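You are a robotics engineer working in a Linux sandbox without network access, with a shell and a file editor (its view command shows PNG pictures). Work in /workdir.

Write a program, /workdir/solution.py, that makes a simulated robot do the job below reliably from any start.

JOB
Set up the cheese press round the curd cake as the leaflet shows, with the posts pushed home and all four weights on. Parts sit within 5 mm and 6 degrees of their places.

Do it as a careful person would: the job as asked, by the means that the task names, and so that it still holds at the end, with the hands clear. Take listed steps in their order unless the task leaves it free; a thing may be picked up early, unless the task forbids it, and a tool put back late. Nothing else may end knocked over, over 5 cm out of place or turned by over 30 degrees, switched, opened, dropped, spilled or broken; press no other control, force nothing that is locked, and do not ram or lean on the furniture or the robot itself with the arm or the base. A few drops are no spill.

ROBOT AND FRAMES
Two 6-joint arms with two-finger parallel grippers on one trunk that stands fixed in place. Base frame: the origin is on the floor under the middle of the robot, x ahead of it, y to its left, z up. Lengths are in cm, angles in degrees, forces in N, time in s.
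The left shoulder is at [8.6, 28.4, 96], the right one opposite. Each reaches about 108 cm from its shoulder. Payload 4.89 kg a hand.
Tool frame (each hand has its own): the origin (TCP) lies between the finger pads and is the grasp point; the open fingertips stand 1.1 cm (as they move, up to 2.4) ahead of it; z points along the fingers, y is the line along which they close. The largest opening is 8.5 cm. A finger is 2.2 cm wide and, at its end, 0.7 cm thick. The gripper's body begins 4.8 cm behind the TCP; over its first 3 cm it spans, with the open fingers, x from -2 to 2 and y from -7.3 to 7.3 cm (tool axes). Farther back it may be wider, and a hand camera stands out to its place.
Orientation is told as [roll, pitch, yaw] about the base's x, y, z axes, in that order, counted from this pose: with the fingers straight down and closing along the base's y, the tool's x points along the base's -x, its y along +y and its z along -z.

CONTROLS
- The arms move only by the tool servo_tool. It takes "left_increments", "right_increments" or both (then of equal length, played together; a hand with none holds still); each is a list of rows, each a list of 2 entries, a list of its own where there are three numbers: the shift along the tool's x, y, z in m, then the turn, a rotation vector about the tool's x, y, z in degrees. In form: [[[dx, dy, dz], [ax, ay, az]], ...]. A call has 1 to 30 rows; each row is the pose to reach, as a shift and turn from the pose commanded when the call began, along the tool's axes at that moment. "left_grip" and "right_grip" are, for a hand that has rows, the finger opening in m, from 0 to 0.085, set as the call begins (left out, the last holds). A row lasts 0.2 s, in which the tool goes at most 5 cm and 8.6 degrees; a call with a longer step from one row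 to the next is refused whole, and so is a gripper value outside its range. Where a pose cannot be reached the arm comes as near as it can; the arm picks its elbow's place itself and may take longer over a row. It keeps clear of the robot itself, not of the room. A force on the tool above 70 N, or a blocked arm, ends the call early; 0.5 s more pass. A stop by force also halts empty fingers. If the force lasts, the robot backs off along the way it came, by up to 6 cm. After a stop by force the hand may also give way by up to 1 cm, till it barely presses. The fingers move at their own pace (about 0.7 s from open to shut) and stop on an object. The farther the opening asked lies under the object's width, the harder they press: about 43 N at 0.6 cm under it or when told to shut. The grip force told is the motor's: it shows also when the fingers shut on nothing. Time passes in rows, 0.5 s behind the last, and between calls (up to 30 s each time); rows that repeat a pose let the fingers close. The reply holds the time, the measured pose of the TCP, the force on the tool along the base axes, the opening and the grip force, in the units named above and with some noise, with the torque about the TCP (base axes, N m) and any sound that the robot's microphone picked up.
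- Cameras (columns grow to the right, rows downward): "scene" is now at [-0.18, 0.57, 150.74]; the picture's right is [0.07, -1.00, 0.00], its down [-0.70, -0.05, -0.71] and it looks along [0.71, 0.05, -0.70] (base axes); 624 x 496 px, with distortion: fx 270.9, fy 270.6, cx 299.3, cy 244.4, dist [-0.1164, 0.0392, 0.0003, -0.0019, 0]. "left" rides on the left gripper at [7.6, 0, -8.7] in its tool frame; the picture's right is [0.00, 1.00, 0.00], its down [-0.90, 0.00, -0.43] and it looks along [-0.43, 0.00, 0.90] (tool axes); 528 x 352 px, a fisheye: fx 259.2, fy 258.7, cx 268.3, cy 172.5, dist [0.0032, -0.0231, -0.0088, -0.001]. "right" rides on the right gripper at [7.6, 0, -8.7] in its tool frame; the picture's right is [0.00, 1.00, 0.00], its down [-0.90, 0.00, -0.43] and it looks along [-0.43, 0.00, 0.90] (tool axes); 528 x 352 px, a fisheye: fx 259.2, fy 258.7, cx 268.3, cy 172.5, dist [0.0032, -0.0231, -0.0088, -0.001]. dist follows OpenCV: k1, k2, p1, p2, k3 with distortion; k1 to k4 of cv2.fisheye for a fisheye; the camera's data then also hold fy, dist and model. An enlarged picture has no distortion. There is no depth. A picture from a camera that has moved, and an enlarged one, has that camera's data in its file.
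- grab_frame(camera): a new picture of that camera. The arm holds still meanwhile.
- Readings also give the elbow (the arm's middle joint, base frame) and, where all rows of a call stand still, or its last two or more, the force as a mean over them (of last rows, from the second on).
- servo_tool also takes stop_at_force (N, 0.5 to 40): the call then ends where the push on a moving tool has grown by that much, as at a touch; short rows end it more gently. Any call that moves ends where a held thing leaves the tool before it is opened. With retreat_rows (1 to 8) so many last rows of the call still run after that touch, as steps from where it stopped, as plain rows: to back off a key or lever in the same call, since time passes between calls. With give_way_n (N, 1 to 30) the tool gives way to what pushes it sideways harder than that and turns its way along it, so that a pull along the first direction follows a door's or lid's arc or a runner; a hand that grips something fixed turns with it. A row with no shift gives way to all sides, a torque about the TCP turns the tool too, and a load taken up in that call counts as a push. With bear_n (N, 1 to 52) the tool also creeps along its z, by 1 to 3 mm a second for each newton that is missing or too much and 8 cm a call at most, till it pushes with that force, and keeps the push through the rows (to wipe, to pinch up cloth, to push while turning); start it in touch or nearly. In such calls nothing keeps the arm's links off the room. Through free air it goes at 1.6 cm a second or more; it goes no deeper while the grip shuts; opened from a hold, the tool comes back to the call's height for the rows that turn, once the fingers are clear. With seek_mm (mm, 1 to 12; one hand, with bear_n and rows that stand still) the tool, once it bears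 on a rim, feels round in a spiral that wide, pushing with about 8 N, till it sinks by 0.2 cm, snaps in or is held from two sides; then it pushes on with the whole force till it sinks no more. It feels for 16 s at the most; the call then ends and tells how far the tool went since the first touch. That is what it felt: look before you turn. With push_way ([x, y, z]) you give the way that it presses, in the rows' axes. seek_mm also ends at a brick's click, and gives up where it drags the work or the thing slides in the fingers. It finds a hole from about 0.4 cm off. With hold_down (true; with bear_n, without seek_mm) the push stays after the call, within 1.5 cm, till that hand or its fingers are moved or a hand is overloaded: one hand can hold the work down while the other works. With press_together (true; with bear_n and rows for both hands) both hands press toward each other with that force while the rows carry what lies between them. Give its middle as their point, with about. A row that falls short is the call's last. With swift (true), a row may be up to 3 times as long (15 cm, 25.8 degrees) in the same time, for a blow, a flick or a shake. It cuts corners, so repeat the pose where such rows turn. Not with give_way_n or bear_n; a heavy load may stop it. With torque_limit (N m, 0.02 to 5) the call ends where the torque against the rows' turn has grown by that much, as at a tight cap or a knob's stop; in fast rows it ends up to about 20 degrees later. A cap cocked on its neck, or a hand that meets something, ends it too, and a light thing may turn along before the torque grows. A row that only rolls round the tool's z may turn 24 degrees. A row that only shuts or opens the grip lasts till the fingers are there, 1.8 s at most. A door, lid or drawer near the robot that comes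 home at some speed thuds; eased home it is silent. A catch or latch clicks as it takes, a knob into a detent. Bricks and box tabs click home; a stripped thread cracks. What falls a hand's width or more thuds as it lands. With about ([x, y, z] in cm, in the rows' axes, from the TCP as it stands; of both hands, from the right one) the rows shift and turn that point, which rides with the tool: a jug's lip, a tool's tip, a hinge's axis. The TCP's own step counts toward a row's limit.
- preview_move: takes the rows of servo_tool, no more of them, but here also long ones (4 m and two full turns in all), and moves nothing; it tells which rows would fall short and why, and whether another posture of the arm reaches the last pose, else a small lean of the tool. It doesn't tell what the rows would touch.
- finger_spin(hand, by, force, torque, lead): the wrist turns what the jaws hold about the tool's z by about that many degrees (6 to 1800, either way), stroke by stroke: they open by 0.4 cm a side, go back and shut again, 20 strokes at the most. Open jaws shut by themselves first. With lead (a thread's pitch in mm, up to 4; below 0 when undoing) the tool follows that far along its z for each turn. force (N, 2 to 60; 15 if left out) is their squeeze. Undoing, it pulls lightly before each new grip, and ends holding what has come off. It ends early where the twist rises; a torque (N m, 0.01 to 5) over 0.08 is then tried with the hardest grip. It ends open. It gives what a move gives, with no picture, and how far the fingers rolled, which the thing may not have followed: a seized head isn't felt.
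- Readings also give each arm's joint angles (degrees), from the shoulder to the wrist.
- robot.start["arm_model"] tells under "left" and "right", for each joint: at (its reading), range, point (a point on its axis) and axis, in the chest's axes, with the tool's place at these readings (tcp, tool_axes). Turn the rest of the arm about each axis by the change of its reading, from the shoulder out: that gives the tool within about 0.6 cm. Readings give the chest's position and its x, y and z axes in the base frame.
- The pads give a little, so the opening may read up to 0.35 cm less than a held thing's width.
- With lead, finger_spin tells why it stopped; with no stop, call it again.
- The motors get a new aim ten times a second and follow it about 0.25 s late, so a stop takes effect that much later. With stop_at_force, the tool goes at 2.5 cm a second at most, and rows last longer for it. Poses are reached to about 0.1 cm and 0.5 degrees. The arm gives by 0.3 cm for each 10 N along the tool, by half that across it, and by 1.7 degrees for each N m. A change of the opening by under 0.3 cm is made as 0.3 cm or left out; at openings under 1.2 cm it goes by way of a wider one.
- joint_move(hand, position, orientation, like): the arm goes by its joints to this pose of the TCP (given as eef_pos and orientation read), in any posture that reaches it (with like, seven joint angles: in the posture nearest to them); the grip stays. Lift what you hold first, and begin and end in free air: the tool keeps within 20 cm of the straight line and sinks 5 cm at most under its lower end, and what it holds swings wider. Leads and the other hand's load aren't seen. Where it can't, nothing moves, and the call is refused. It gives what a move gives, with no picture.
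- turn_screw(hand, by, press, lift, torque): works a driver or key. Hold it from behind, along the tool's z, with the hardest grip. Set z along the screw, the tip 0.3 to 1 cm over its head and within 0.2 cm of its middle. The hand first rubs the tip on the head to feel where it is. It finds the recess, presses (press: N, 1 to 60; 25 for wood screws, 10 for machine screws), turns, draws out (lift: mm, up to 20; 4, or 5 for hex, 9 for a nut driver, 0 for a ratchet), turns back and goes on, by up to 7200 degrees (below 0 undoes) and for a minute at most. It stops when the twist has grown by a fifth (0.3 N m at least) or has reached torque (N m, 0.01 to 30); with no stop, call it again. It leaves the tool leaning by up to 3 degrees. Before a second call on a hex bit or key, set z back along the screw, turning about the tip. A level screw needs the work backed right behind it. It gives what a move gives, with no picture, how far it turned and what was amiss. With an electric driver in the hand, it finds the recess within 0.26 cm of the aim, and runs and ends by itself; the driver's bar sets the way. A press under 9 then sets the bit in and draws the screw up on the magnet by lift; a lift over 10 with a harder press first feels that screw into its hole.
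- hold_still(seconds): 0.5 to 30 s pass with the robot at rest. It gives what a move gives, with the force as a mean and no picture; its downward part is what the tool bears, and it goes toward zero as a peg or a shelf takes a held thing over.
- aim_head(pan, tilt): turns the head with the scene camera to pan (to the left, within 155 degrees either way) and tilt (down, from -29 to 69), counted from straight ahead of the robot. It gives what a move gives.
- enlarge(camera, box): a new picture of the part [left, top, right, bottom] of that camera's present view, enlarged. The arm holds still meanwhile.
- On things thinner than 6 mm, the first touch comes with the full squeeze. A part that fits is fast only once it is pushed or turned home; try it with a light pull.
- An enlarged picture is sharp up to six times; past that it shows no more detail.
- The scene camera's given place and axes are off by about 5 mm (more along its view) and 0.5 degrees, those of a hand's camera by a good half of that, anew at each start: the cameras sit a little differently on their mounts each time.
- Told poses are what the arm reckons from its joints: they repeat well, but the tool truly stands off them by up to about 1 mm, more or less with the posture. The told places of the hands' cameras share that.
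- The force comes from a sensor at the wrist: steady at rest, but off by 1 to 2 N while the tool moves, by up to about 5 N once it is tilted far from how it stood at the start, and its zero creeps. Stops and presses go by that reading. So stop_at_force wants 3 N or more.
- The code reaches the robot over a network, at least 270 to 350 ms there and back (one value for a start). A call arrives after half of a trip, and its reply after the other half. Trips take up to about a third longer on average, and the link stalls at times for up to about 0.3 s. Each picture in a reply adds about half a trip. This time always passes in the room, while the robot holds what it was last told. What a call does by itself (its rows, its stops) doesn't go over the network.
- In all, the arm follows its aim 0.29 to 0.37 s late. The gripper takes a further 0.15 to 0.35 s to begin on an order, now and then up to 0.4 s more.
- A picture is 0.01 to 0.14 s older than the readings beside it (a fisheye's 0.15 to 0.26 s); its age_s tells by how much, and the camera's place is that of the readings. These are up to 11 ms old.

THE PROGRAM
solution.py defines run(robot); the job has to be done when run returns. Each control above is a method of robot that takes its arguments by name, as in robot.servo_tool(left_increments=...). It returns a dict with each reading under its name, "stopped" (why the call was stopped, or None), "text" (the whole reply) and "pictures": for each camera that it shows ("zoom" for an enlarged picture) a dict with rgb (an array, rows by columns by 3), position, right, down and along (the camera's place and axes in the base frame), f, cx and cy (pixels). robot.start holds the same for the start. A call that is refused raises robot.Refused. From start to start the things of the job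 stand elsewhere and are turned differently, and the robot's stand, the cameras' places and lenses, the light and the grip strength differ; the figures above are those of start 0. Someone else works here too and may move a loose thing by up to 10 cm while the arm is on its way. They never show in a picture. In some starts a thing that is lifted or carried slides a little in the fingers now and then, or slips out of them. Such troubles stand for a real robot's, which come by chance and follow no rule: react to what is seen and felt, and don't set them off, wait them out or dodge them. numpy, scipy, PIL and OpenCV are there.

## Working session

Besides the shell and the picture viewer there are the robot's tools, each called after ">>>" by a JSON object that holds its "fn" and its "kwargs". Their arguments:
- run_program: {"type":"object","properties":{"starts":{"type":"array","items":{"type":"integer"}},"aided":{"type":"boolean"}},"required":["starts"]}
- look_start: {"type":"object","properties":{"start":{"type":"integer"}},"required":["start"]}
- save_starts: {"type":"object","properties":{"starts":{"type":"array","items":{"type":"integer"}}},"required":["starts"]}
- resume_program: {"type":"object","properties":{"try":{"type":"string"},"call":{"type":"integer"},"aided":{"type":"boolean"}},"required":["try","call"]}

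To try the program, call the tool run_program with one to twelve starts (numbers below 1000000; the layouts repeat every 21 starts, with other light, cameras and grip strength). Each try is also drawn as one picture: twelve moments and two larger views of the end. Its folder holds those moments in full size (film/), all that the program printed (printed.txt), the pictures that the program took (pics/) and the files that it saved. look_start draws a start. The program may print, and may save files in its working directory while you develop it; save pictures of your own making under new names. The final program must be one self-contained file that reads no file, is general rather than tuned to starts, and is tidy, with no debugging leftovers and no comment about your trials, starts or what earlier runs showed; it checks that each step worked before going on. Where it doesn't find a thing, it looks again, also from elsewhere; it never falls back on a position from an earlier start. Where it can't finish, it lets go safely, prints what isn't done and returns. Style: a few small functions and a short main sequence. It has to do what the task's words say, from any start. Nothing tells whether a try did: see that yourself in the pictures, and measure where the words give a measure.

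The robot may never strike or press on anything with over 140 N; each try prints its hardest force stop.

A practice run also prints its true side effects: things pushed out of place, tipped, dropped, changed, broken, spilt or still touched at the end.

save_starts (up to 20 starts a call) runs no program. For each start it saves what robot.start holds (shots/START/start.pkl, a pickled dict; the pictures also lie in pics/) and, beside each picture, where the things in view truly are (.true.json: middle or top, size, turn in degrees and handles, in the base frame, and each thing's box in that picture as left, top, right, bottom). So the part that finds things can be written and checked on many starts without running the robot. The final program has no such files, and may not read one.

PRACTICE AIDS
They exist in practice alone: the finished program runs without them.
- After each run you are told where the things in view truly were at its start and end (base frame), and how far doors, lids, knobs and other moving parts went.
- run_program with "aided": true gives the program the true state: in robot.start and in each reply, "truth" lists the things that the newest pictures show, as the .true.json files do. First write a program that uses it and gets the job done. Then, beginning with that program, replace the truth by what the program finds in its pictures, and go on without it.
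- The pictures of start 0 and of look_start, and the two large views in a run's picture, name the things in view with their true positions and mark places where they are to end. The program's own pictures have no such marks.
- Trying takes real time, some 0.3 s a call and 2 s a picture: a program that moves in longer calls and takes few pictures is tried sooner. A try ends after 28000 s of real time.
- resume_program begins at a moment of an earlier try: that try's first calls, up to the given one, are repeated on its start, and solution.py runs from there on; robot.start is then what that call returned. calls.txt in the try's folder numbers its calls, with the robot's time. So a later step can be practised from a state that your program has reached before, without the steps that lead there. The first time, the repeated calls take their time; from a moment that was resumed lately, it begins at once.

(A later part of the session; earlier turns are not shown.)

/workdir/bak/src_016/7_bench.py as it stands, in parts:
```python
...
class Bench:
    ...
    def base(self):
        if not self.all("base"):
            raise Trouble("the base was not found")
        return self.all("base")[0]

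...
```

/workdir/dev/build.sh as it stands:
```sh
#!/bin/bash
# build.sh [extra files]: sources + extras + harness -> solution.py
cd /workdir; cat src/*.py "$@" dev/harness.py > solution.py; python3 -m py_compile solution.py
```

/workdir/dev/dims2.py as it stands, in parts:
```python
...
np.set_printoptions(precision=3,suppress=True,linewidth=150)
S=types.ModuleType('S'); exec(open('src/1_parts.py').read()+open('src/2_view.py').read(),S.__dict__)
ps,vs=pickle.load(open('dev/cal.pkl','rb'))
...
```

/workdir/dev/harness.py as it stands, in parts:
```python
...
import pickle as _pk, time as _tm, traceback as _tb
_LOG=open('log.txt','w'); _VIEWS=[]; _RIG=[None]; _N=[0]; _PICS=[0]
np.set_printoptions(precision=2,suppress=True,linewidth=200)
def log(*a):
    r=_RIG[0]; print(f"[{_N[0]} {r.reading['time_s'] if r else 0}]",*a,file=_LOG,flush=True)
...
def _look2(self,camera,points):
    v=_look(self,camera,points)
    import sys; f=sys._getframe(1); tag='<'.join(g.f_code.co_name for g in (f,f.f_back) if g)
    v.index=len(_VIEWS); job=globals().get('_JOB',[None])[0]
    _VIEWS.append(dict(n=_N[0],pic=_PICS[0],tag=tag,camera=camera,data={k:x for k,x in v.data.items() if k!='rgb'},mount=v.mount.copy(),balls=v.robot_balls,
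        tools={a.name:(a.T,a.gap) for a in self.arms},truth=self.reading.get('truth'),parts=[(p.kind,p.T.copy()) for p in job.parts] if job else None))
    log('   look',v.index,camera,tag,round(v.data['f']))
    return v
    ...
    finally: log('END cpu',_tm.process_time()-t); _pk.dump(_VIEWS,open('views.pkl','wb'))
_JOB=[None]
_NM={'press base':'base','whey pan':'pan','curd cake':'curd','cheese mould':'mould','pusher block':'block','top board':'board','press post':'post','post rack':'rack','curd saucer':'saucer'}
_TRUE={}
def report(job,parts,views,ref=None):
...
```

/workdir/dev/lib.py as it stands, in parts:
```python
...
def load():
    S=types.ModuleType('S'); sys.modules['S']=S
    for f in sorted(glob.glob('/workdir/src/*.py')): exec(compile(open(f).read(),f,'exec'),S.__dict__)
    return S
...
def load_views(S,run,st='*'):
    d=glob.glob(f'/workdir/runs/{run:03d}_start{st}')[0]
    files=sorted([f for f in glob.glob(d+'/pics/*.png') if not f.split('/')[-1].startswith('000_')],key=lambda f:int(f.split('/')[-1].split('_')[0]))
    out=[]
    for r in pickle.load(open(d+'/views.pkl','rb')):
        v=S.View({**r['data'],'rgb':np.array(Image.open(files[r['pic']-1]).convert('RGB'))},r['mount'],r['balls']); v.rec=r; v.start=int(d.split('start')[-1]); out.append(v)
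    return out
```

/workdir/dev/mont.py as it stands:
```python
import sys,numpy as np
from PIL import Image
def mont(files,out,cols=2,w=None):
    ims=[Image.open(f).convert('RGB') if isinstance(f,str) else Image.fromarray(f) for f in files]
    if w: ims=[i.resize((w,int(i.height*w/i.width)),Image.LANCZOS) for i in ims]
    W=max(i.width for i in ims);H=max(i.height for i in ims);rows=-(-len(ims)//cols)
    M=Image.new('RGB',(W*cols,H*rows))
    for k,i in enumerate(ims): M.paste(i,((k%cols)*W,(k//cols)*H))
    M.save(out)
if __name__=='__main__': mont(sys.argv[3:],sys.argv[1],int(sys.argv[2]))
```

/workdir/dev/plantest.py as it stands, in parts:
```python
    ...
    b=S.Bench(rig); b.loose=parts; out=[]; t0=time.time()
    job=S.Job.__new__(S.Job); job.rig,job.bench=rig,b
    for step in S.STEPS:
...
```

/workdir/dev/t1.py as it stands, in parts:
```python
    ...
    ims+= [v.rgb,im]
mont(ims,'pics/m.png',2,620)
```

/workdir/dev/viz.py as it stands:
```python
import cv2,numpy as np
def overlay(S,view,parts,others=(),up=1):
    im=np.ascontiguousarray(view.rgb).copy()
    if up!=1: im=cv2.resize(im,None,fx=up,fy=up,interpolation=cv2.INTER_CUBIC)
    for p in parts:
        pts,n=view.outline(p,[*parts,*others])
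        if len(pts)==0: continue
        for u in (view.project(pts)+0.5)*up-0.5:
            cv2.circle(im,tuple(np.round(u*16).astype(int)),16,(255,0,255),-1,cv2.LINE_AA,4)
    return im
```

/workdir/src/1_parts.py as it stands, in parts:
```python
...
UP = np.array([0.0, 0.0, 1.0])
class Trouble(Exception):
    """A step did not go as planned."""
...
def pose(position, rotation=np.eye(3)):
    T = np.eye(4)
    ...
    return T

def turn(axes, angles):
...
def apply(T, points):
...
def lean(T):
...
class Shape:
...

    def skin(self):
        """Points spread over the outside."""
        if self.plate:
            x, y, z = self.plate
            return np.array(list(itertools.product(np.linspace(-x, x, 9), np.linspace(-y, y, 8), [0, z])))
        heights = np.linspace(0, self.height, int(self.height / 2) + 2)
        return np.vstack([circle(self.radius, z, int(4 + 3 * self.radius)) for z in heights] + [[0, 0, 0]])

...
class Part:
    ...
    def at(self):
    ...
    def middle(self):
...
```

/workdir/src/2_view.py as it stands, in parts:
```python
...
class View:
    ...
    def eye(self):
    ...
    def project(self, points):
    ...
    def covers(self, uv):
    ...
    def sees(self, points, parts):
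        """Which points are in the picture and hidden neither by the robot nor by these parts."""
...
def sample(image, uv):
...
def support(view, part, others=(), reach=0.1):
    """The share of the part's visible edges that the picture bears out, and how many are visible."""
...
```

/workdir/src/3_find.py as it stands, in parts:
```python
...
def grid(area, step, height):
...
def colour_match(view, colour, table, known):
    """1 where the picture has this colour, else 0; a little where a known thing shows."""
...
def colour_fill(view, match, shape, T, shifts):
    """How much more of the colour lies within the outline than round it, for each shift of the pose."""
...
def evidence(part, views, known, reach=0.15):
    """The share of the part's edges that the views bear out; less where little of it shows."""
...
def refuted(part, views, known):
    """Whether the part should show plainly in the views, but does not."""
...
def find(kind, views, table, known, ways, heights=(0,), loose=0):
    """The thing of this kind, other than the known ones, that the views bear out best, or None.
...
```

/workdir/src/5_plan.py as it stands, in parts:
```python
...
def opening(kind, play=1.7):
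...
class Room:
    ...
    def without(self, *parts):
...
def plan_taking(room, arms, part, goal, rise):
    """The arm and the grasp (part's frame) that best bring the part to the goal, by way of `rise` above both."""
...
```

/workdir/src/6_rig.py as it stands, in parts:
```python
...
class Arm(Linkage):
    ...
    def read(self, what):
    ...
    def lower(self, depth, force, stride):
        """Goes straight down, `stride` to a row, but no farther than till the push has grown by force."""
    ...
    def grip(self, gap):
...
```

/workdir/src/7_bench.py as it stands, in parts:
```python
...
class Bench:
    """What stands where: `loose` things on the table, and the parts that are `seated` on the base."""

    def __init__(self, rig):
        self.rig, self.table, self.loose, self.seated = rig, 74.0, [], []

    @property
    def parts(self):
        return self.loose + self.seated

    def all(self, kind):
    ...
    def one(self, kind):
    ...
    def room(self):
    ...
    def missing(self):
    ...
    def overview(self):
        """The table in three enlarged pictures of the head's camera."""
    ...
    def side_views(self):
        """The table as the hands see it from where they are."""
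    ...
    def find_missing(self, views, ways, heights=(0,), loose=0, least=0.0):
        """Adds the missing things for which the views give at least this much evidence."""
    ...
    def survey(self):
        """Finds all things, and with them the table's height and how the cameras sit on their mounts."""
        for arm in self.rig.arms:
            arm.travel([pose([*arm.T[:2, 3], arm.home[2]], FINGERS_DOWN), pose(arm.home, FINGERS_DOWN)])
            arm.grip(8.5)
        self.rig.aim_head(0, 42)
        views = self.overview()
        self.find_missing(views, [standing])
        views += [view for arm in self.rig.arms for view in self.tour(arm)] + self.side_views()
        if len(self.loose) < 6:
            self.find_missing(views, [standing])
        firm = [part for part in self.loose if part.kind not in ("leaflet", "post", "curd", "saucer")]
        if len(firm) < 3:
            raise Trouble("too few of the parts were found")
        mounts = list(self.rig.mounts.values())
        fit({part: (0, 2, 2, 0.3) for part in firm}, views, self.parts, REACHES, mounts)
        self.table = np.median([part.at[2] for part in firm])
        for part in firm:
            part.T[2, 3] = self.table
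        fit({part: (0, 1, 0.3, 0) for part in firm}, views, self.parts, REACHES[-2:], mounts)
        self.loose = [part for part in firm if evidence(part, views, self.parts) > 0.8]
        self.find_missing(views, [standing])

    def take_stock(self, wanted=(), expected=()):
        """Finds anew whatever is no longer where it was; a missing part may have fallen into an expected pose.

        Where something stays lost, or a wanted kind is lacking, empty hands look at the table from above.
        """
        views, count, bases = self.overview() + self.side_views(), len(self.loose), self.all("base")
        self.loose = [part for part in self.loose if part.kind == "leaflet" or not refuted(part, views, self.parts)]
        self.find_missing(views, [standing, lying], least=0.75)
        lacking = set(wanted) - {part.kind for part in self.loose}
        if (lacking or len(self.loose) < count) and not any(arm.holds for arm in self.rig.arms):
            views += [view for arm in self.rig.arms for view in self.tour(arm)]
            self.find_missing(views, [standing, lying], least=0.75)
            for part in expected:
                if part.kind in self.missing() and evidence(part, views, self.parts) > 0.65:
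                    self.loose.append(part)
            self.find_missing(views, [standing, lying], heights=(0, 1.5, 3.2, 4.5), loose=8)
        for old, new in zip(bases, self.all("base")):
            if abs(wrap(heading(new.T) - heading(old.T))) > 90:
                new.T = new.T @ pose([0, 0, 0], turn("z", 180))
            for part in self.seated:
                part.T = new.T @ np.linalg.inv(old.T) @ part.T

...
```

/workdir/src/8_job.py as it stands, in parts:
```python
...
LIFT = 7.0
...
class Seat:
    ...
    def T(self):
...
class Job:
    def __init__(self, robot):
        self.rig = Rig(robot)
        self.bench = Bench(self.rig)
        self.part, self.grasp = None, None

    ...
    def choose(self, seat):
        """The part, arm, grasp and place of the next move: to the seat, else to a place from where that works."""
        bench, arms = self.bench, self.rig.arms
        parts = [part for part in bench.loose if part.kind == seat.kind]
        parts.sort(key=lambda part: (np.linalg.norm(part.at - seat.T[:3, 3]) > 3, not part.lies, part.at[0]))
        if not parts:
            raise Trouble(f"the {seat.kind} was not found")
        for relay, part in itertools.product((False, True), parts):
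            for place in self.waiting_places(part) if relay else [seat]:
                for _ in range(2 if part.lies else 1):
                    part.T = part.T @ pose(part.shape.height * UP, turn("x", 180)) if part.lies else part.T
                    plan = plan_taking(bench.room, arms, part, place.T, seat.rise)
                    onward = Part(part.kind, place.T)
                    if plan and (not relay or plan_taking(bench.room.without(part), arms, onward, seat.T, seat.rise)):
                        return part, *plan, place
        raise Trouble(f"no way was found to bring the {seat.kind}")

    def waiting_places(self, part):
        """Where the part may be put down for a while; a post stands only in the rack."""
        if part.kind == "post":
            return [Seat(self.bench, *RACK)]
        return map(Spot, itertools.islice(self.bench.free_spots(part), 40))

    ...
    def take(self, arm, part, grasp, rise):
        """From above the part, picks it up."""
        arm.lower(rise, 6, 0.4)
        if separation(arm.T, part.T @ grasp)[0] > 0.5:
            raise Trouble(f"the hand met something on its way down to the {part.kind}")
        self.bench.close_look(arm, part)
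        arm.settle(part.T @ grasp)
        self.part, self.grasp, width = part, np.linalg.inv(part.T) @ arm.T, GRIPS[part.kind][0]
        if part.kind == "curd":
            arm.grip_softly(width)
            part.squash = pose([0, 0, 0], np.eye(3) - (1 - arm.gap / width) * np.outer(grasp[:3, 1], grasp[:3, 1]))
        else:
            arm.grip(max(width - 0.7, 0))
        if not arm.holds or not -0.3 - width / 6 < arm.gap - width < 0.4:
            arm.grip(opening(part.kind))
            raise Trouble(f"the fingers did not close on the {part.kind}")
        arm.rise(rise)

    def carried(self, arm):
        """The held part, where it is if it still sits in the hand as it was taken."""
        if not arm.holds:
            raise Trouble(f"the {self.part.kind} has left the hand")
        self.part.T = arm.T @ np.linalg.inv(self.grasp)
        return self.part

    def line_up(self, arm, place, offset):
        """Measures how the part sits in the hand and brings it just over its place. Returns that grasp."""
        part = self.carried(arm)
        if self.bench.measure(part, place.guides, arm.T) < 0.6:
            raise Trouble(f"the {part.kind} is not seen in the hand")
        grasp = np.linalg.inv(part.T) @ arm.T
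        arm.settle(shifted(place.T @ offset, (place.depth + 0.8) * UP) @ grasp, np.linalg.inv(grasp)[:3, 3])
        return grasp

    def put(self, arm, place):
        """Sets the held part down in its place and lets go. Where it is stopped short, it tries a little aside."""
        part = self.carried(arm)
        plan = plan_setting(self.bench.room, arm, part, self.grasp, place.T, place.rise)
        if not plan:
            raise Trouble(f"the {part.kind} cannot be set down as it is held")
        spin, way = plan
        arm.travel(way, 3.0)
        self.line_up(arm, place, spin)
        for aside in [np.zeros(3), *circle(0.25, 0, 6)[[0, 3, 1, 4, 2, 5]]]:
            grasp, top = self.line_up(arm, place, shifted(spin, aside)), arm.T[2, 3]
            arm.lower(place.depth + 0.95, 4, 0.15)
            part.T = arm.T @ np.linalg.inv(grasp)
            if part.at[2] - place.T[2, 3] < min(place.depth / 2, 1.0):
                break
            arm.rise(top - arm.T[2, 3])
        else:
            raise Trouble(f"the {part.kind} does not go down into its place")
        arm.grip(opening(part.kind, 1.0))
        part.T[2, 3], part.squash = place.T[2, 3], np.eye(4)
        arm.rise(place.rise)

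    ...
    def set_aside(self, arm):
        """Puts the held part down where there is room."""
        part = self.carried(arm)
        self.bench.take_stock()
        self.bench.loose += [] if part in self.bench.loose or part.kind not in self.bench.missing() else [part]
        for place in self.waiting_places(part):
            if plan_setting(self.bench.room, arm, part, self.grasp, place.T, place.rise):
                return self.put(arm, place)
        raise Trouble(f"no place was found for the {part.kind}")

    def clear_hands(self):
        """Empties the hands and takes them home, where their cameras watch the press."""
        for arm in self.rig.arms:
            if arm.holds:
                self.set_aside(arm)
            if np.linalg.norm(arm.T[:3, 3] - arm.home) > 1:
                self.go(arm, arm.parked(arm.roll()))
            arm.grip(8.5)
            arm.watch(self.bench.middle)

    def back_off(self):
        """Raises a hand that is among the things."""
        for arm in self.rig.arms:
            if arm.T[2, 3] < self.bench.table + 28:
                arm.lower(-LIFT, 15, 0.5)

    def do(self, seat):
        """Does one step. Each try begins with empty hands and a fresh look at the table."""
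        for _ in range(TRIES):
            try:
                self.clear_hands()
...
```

```bash
cd /workdir; python3 - <<'E'
def sub(p,old,new):
    s=open(p).read(); assert s.count(old)==1,(p,old,s.count(old)); open(p,'w').write(s.replace(old,new))
def between(p,a,b,new):
    s=open(p).read(); i=s.index(a); j=s.index(b,i) if b else len(s); open(p,'w').write(s[:i]+new+s[j:])
p='src/1_parts.py'
sub(p,'''    def skin(self):
        return apply(self.T, self.shape.skin())
''','''    def ends_either_way(self):
        """Gives a lying part each of its two ends for a foot in turn; any other stays as it is."""
        yield self
        if self.lies:
            self.T = self.T @ pose(self.shape.height * UP, turn("x", 180))
            yield self

    def skin(self):
        return apply(self.T, self.shape.skin())
''')
p='src/7_bench.py'
sub(p,'self.rig, self.table, self.loose, self.seated = rig, 74.0, [], []','self.rig, self.table, self.loose, self.seated, self.count = rig, 74.0, [], [], 0')
sub(p,'views, count, bases = self.overview() + self.side_views(), len(self.loose), self.all("base")','views, bases = self.overview() + self.side_views(), self.all("base")')
sub(p,'''        if (lacking or len(self.loose) < count) and not any(arm.holds for arm in self.rig.arms):
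''','''        if (lacking or len(self.parts) < self.count) and not any(arm.holds for arm in self.rig.arms):
''')
sub(p,'''heights=(0, 1.5, 3.2, 4.5), loose=8)
''','''heights=(0, 1.5, 3.2, 4.5), loose=8)
            self.count = len(self.parts)
''')
sub(p,'''        self.find_missing(views, [standing])

    def take_stock''','''        self.find_missing(views, [standing])
        self.count = len(self.parts)

    def take_stock''')
sub(p,'''        self.loose = [part for part in self.loose if part.kind == "leaflet" or not refuted(part, views, self.parts)]
''','''        self.loose = [part for part in self.loose
                      if part.kind == "leaflet" or part is self.held or not refuted(part, views, self.parts)]
''')
sub(p,'''self.rig, self.table, self.loose, self.seated, self.count = rig, 74.0, [], [], 0''','''self.rig, self.table, self.loose, self.seated = rig, 74.0, [], []
        self.held, self.count = None, 0''')
sub(p,'''    """What stands where: `loose` things on the table, and the parts that are `seated` on the base."""''','''    """What is where: the `loose` things, of which one may be `held`, and the parts `seated` on the base."""''')
sub(p,'''and not any(arm.holds for arm in self.rig.arms):''','''and not self.held:''')
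p='src/8_job.py'
sub(p,'self.part, self.grasp = None, None','self.grasp = None')
between(p,'        for relay, part in itertools.product','    def waiting_places','''        for relay, part in itertools.product((False, True), parts):
            for place in self.waiting_places(part) if relay else [seat]:
                waiting = Part(part.kind, place.T)
                for _ in part.ends_either_way():
                    plan = plan_taking(bench.room, arms, part, place.T, seat.rise)
                    if plan and (not relay or plan_taking(bench.room.without(part), arms, waiting, seat.T, seat.rise)):
                        return part, *plan, place
        raise Trouble(f"no way was found to bring the {seat.kind}")

''')
sub(p,'self.part, self.grasp, width = part, np','self.bench.held, self.grasp, width = part, np')
between(p,'        if not arm.holds:\n            raise Trouble(f"the {self.part','    def line_up','''        part = self.bench.held
        if not arm.holds:
            raise Trouble(f"the {part.kind} has left the hand")
        part.T = arm.T @ np.linalg.inv(self.grasp)
        return part

''')
sub(p,'part.T[2, 3], part.squash = place.T[2, 3], np.eye(4)','part.T[2, 3], part.squash, self.bench.held = place.T[2, 3], np.eye(4), None')
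sub(p,'''        self.bench.loose += [] if part in self.bench.loose or part.kind not in self.bench.missing() else [part]
''','')
sub(p,'''            if arm.holds:
                self.set_aside(arm)''','''            if self.bench.held and arm.holds:
                self.set_aside(arm)''')
between(p,'    def back_off','    def do(','''    def back_off(self):
        """Raises a hand that is among the things, and forgets where a part was that it has lost."""
        for arm in self.rig.arms:
            if arm.T[2, 3] < self.bench.table + 28:
                arm.lower(-LIFT, 15, 0.5)
        if self.bench.held and not any(arm.holds for arm in self.rig.arms):
            self.bench.loose.remove(self.bench.held)
            self.bench.held = None

''')
sub(p,'''                if arm.holds:
                    arm.lower(self.carried(arm).skin()[:, 2].min() - self.bench.table, 4, 0.3)
                    arm.grip(opening(self.part.kind))''','''                if self.bench.held and arm.holds:
                    arm.lower(self.carried(arm).skin()[:, 2].min() - self.bench.table, 4, 0.3)
                    arm.grip(opening(self.bench.held.kind))''')
p='dev/harness.py'
s=open(p).read()
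s=s.replace("_JOB=[None]\n","").replace("_LOG=open(","_JOB=[None]; _LOG=open(")
s+='''
def _wrap(cls,name,before=None,after=None):
    f=getattr(cls,name)
    def g(self,*a,**k):
        s=before(self,*a,**k) if before else None; r=None
        try:
            r=f(self,*a,**k); return r
        finally:
            if after: after(self,s,r,*a,**k)
    g.__name__=name; setattr(cls,name,g)
_LAST=[[]]
_fit=fit
def fit(fr,views,*a,**k): _LAST[0]=views; return _fit(fr,views,*a,**k)
_wrap(Bench,'__init__',after=lambda b,s,r,*a:_JOB.__setitem__(0,b))
_wrap(Trouble,'__init__',before=lambda t,m:log('TROUBLE',m))
_wrap(Job,'approach',before=lambda j,arm,p,g,r:log('STEP',p.kind,p.at,arm.name,round(180-lean(g)),'LYING' if p.lies else ''))
_wrap(Job,'put',before=lambda j,arm,pl:log('PUT',type(pl).__name__,pl.T[:3,3]))
_wrap(Job,'move_part',after=lambda j,s,r,seat:r and log('SEATED',seat.kind,j.bench.seated[-1].at-(seat.T[:3,3] if seat.kind!='post' else j.bench.seated[-1].at),round(lean(j.bench.seated[-1].T),1)))
_wrap(Bench,'close_look',before=lambda b,arm,p:p.at.copy(),after=lambda b,s,r,arm,p:log('close_look',p.kind,p.at-s,report(b,[p],_LAST[0])))
_wrap(Bench,'measure',before=lambda b,p,g,pv:p.T.copy(),after=lambda b,s,r,p,g,pv:r is not None and log('press',p.kind,p.at-s[:3,3],'lean',p.T[:2,2]*57.3,round(r,2),[(round(a,2).item(),n) for a,n in [support(v,p,b.parts) for v in _LAST[0]] if n],report(b,[p],_LAST[0],b.one('base')),'off',(p.at-b.one('base').at)[:2]))
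_wrap(Bench,'find_missing',before=lambda b,*a,**k:(list(b.loose),b.missing(),_tm.process_time()),after=lambda b,s,r,views,*a,**k:s[1] and log('sought',k,[(p.kind,p.middle.round(1).tolist(),round(lean(p.T)),round(evidence(p,views,b.parts),2).item()) for p in b.loose if p not in s[0]],'MISSING',b.missing(),round(_tm.process_time()-s[2])))
_wrap(Bench,'survey',after=lambda b,s,r:log('table',b.table,[np.r_[np.degrees(m[:3]),m[3:]] for m in b.rig.mounts.values()]))
_wrap(Arm,'squeeze',after=lambda a,s,r:log('squeeze',a.gap,round(r,2)))
'''
s=s.replace("import sys; f=sys._getframe(1); tag='<'.join(g.f_code.co_name for g in (f,f.f_back) if g)","import sys; f=sys._getframe(1); tag='<'.join([n for n in (g.f_code.co_name for g,_ in _tb.walk_stack(f)) if n not in ('g','<listcomp>')][:2])")
open(p,'w').write(s)
s=open('dev/plantest.py').read().replace("job.rig,job.bench=rig,b","job.rig,job.bench=rig,b; _=0"); open('dev/plantest.py','w').write(s)
E
dev/build.sh; (python3 dev/plantest.py 0 1 2 3 4 5 6 7 8 9 > /tmp/p1.txt 2>&1 &  python3 dev/plantest.py 10 11 12 13 14 15 16 17 18 19 > /tmp/p2.txt 2>&1; wait); cat /tmp/p1.txt /tmp/p2.txt
```

```text
0 pa:R39 cu:L53 mo:L39 fo:R39 bl:L39 po:L39 po:L39 po:L39 po:L39 bo:R39 la:L39 la:R39 sm:R39 sm:L39 6
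1 pa:R39 cu:L39 mo:L39 fo:R39 bl:L39 po:L39 po:L39 po:L39 po:L39 bo:R39 la:L39 la:L39 sm:R39 sm:R39 5
2 pa:L39 cu:L39 mo:L39 fo:L39 bl:L39 po:L39 po:L39 po:L39 po:L39 bo:R24 la:L39 la:R39 sm:L39 sm:R39 5
3 pa:R39 cu:L39 mo:L39 fo:L39 bl:L39 po:L39 po:L39 po:L39 po:L39 bo:R39 la:R39 la:R39 sm:R39 sm:L39 5
4 pa:R39 cu:L39 mo:L39 fo:L39 bl:R39 po:L39 po:L39 po:L39 po:L39 bo:R39 la:R39 la:R39 sm:R39 sm:R39 5
5 pa:R39 cu:L39 mo:R39 fo:R39 bl:R39 po:L39 po:L39 po:L39 po:L39 bo:R39RELAY[ 0. -4.] bo:R39 la:R39 la:R39 sm:R39 sm:R39 6
6 pa:R39 cu:L46/0.6 mo:R39 fo:R39 bl:R39 po:L46 po:L39 po:L39 po:L39 bo:R39 la:R39 la:R39 sm:R39 sm:R39 5
7 pa:R39 cu:L32 mo:L39 fo:R39 bl:L39 po:L39 po:L39 po:L39 po:L39 bo:R39 la:R39 la:R39 sm:R39 sm:R39 6
8 pa:R39 cu:L15 mo:R39 fo:L39 bl:R39 po:L39 po:L39 po:L39 po:L39 bo:R39 la:R39 la:R39 sm:R39 sm:R39 6
9 pa:L39 cu:L39 mo:L39 fo:L39 bl:R39 po:L39 po:L39 po:L39 po:L39 bo:R39 la:R39 la:R39/0.8 sm:R39 sm:R39 5
10 pa:R39 cu:L39 mo:L39 fo:R39 bl:R39 po:L39 po:L39 po:L39 po:L39 bo:R39 la:R39 la:L39 sm:L39 sm:R39 5
11 pa:R39 cu:L39 mo:R39 fo:R39 bl:R39 po:L39 po:L39 po:L39 po:L39 bo:R39 la:R39 la:R39 sm:R39 sm:R39 5
12 pa:R39 cu:R39 mo:L39 fo:R39 bl:R39 po:L39 po:L39 po:L39 po:L39 bo:R39 la:L39 la:R39 sm:R39 sm:R39 5
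13 pa:L39 cu:L39 mo:L39 fo:R39 bl:L39 po:L39 po:L39 po:L39 po:L39 bo:R39 la:R39 la:R39 sm:R39 sm:R39 6
14 pa:R39 cu:R39 mo:L53/0.8 fo:R39 bl:R39 po:L60 po:L39 po:L53 po:L39 bo:R39 la:R39 la:R39 sm:R39 sm:R39 5
15 pa:L39 cu:L15/0.9 mo:L39 fo:L39 bl:L39 po:L39 po:L39 po:L39 po:L39 bo:R39 la:L39 la:L39 sm:R39 sm:R39 5
16 pa:R39 cu:L39 mo:L39 fo:R39 bl:R39 po:L46 po:L39 po:L39 po:L39 bo:R39RELAY[-4. -0.] bo:R39 la:R39 la:R39 sm:L39 sm:R39 7
17 pa:L39 cu:L39 mo:L53 fo:R39 bl:L24 po:L39 po:L39 po:L39 po:L39 bo:R39 la:L39 la:R39 sm:R39 sm:R39 5
18 pa:L39 cu:L39 mo:R39 fo:R39 bl:L39 po:L53 po:L39 po:L39 po:L39 bo:R39 la:R39 la:R39 sm:R39 sm:R39 4
19 pa:R39 cu:L46 mo:R39 fo:R39 bl:R39 po:L60 po:L39 po:L39 po:L39 bo:R39 la:R39 la:R39 sm:R39 sm:R39 4
```

```bash
cd /workdir; cat > dev/t2.py <<'E'
from lib import *
import time
S=load(); ims=[]
for run,st,kind in ((16,17,'block'),(16,4,'post')):
    vs=load_views(S,run,st); idx=[i for i,v in enumerate(vs) if 'take_stock' in v.rec['tag'] or 'tour' in v.rec['tag']]
    last=[vs[i] for i in idx[-(5 if kind=='block' else 11):]]; print([v.rec['tag'][:8] for v in last])
    ps=[S.Part(k,T) for k,T in last[-1].rec['parts']]
    if kind=='block': ps=[p for p in ps if p.kind!=kind]
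    print([(t['centre'],t['tilt'],t['yaw']) for v in last for t in (v.rec['truth'] or []) if kind in t['name'] and t['tilt']>20][:1])
    for views in (last[:5],last):
        t=time.time(); p=S.find(kind,views,74,ps,[S.standing,S.lying])
        print(p and (p.middle,S.lean(p.T),p.T[:3,2],S.evidence(p,views,ps)),round(time.time()-t,1))
    ims+=[overlay(S,v,[p] if p else [],ps) for v in last[1:2]+last[3:5]]
vs=load_views(S,16,10); ps=[S.Part(k,T) for k,T in vs[12].rec['parts']]
for loose in (5,10):
  for views in (vs[:3],vs[:11]):
    p=S.find('leaflet',views,74,ps,[S.standing],loose=loose); print(p and (p.at,S.evidence(p,views,ps)))
print([(k,T[:3,3]) for k,T in vs[4].rec['parts'] if k=='leaflet'])
ims+=[overlay(S,v,[S.Part(k,T) for k,T in vs[4].rec['parts'] if k=='leaflet'],ps) for v in (vs[1],vs[4],vs[7])]
mont(ims,'pics/m.png',3,440)
E
python3 dev/t2.py
```

```text
['overview', 'overview', 'overview', 'side_vie', 'side_vie']
[([95.4, -5.0, 75.8], 90, -113.0)]
(array([95.46, -4.93, 75.87]), np.float64(90.0), array([-0.92,  0.39,  0.  ]), np.float64(0.9254385964912281)) 10.6
(array([95.46, -4.93, 75.87]), np.float64(90.0), array([-0.92,  0.39,  0.  ]), np.float64(0.9254385964912281)) 10.5
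['overview', 'overview', 'overview', 'side_vie', 'side_vie', 'tour<tak', 'tour<tak', 'tour<tak', 'tour<tak', 'tour<tak', 'tour<tak']
[([60.1, 3.4, 74.7], 90, -49.0)]
(array([60.13,  3.21, 74.77]), np.float64(90.0), array([0.77, 0.64, 0.  ]), np.float64(0.8435374149659864)) 13.8
(array([60.23,  3.48, 74.75]), np.float64(90.0), array([0.76, 0.65, 0.  ]), np.float64(0.9319371727748691)) 32.4
None
None
None
None
[]
```

View /workdir/pics/m.png

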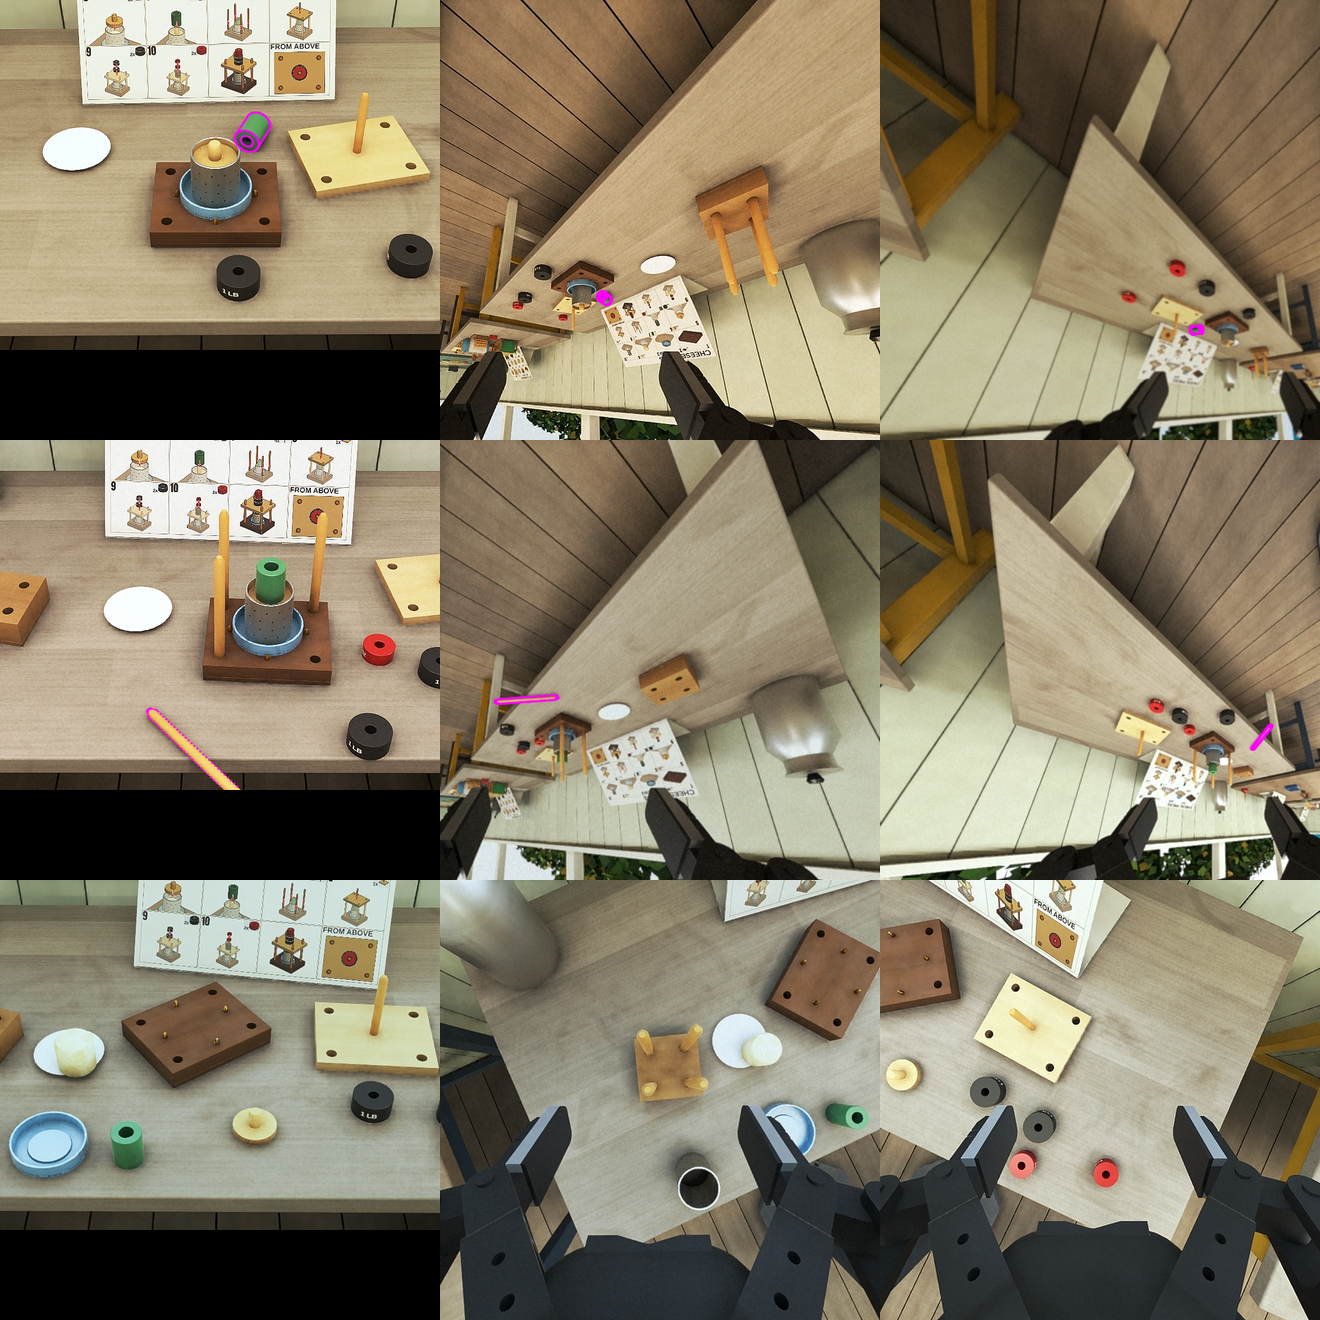

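```bash
cd /workdir; cat > dev/t3.py <<'E'
from lib import *
S=load()
LEAF={0:(102,11),2:(106.5,2),3:(102,1),4:(107,-3),5:(111,-8),6:(99.5,-22),7:(108,-10),10:(107,-6),14:(106,-11),15:(111,3),17:(108,4),19:(108,0)}
for run,st in [(15,s) for s in (2,3,5,6)]+[(16,s) for s in (0,4,7,10,14,15,17,19)]:
    vs=load_views(S,run,st); v=vs[1]
    image = np.log(cv2.GaussianBlur(v.rgb, (0, 0), 0.8) + 8.0) @ [[1, 0, 1 / 3], [-1, 1, 1 / 3], [0, -1, 1 / 3]]
    spots = S.grid(S.WORK_AREA + [[8, 8], [-10, -8]], 2.0, 74)
    tab=np.median(S.sample(image, v.project(spots[v.sees(spots, ())])), axis=0)
    R=S.turn('y',-58); p=S.Part('leaflet',S.pose(np.array([*LEAF[st],74])+15.3*R[:,0],R))
    pts=S.apply(p.T,S.grid([[-13,-15],[0,15]],.5,0)); uv=v.project(pts); c=S.sample(image-tab,uv[v.covers(uv)]); c=c[c[:,2]>np.median(c[:,2])]
    m=S.colour_match(v,'white',74,[])
    print(st,tab,np.percentile(c,[10,50,90],axis=0).T.round(2).tolist(),S.sample(m,uv[v.covers(uv)]).mean().round(2),S.colour_fill(v,m,p.shape,p.T,np.zeros((1,3))))
E
python3 dev/t3.py
```

```text
2 [0.1  0.19 4.91] [[-0.13, -0.13, -0.12], [-0.16, -0.16, -0.15], [0.48, 0.49, 0.49]] 0.76 [0.63]
3 [0.08 0.14 5.14] [[-0.1, -0.09, -0.09], [-0.12, -0.12, -0.11], [0.32, 0.33, 0.34]] 0.68 [0.48]
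5 [0.08 0.19 5.12] [[-0.09, -0.09, -0.08], [-0.16, -0.15, -0.14], [0.37, 0.38, 0.39]] 0.64 [0.63]
6 [0.11 0.17 4.93] [[-0.14, -0.14, -0.14], [-0.14, -0.14, -0.13], [0.49, 0.5, 0.5]] 0.76 [0.44]
0 [0.09 0.16 5.05] [[-0.11, -0.1, -0.1], [-0.13, -0.13, -0.13], [0.42, 0.42, 0.43]] 0.7 [0.49]
4 [0.1  0.17 5.1 ] [[-0.11, -0.11, -0.1], [-0.16, -0.15, -0.15], [0.41, 0.42, 0.42]] 0.67 [0.5]
7 [0.07 0.18 5.09] [[-0.07, -0.07, -0.07], [-0.16, -0.15, -0.15], [0.37, 0.37, 0.38]] 0.58 [0.57]
10 [-0.02  0.13  5.05] [[-0.06, -0.06, -0.05], [-0.11, -0.1, -0.09], [0.35, 0.36, 0.37]] 0.1 [0.08]
14 [0.07 0.12 5.  ] [[-0.1, -0.1, -0.09], [-0.11, -0.11, -0.1], [0.4, 0.42, 0.43]] 0.67 [0.55]
15 [0.04 0.14 4.99] [[-0.11, -0.1, -0.09], [-0.14, -0.13, -0.13], [0.43, 0.44, 0.45]] 0.7 [0.43]
17 [0.12 0.26 5.02] [[-0.13, -0.13, -0.12], [-0.2, -0.19, -0.18], [0.44, 0.45, 0.46]] 0.74 [0.6]
19 [0.09 0.2  4.95] [[-0.11, -0.11, -0.1], [-0.17, -0.17, -0.16], [0.48, 0.49, 0.49]] 0.7 [0.57]
```

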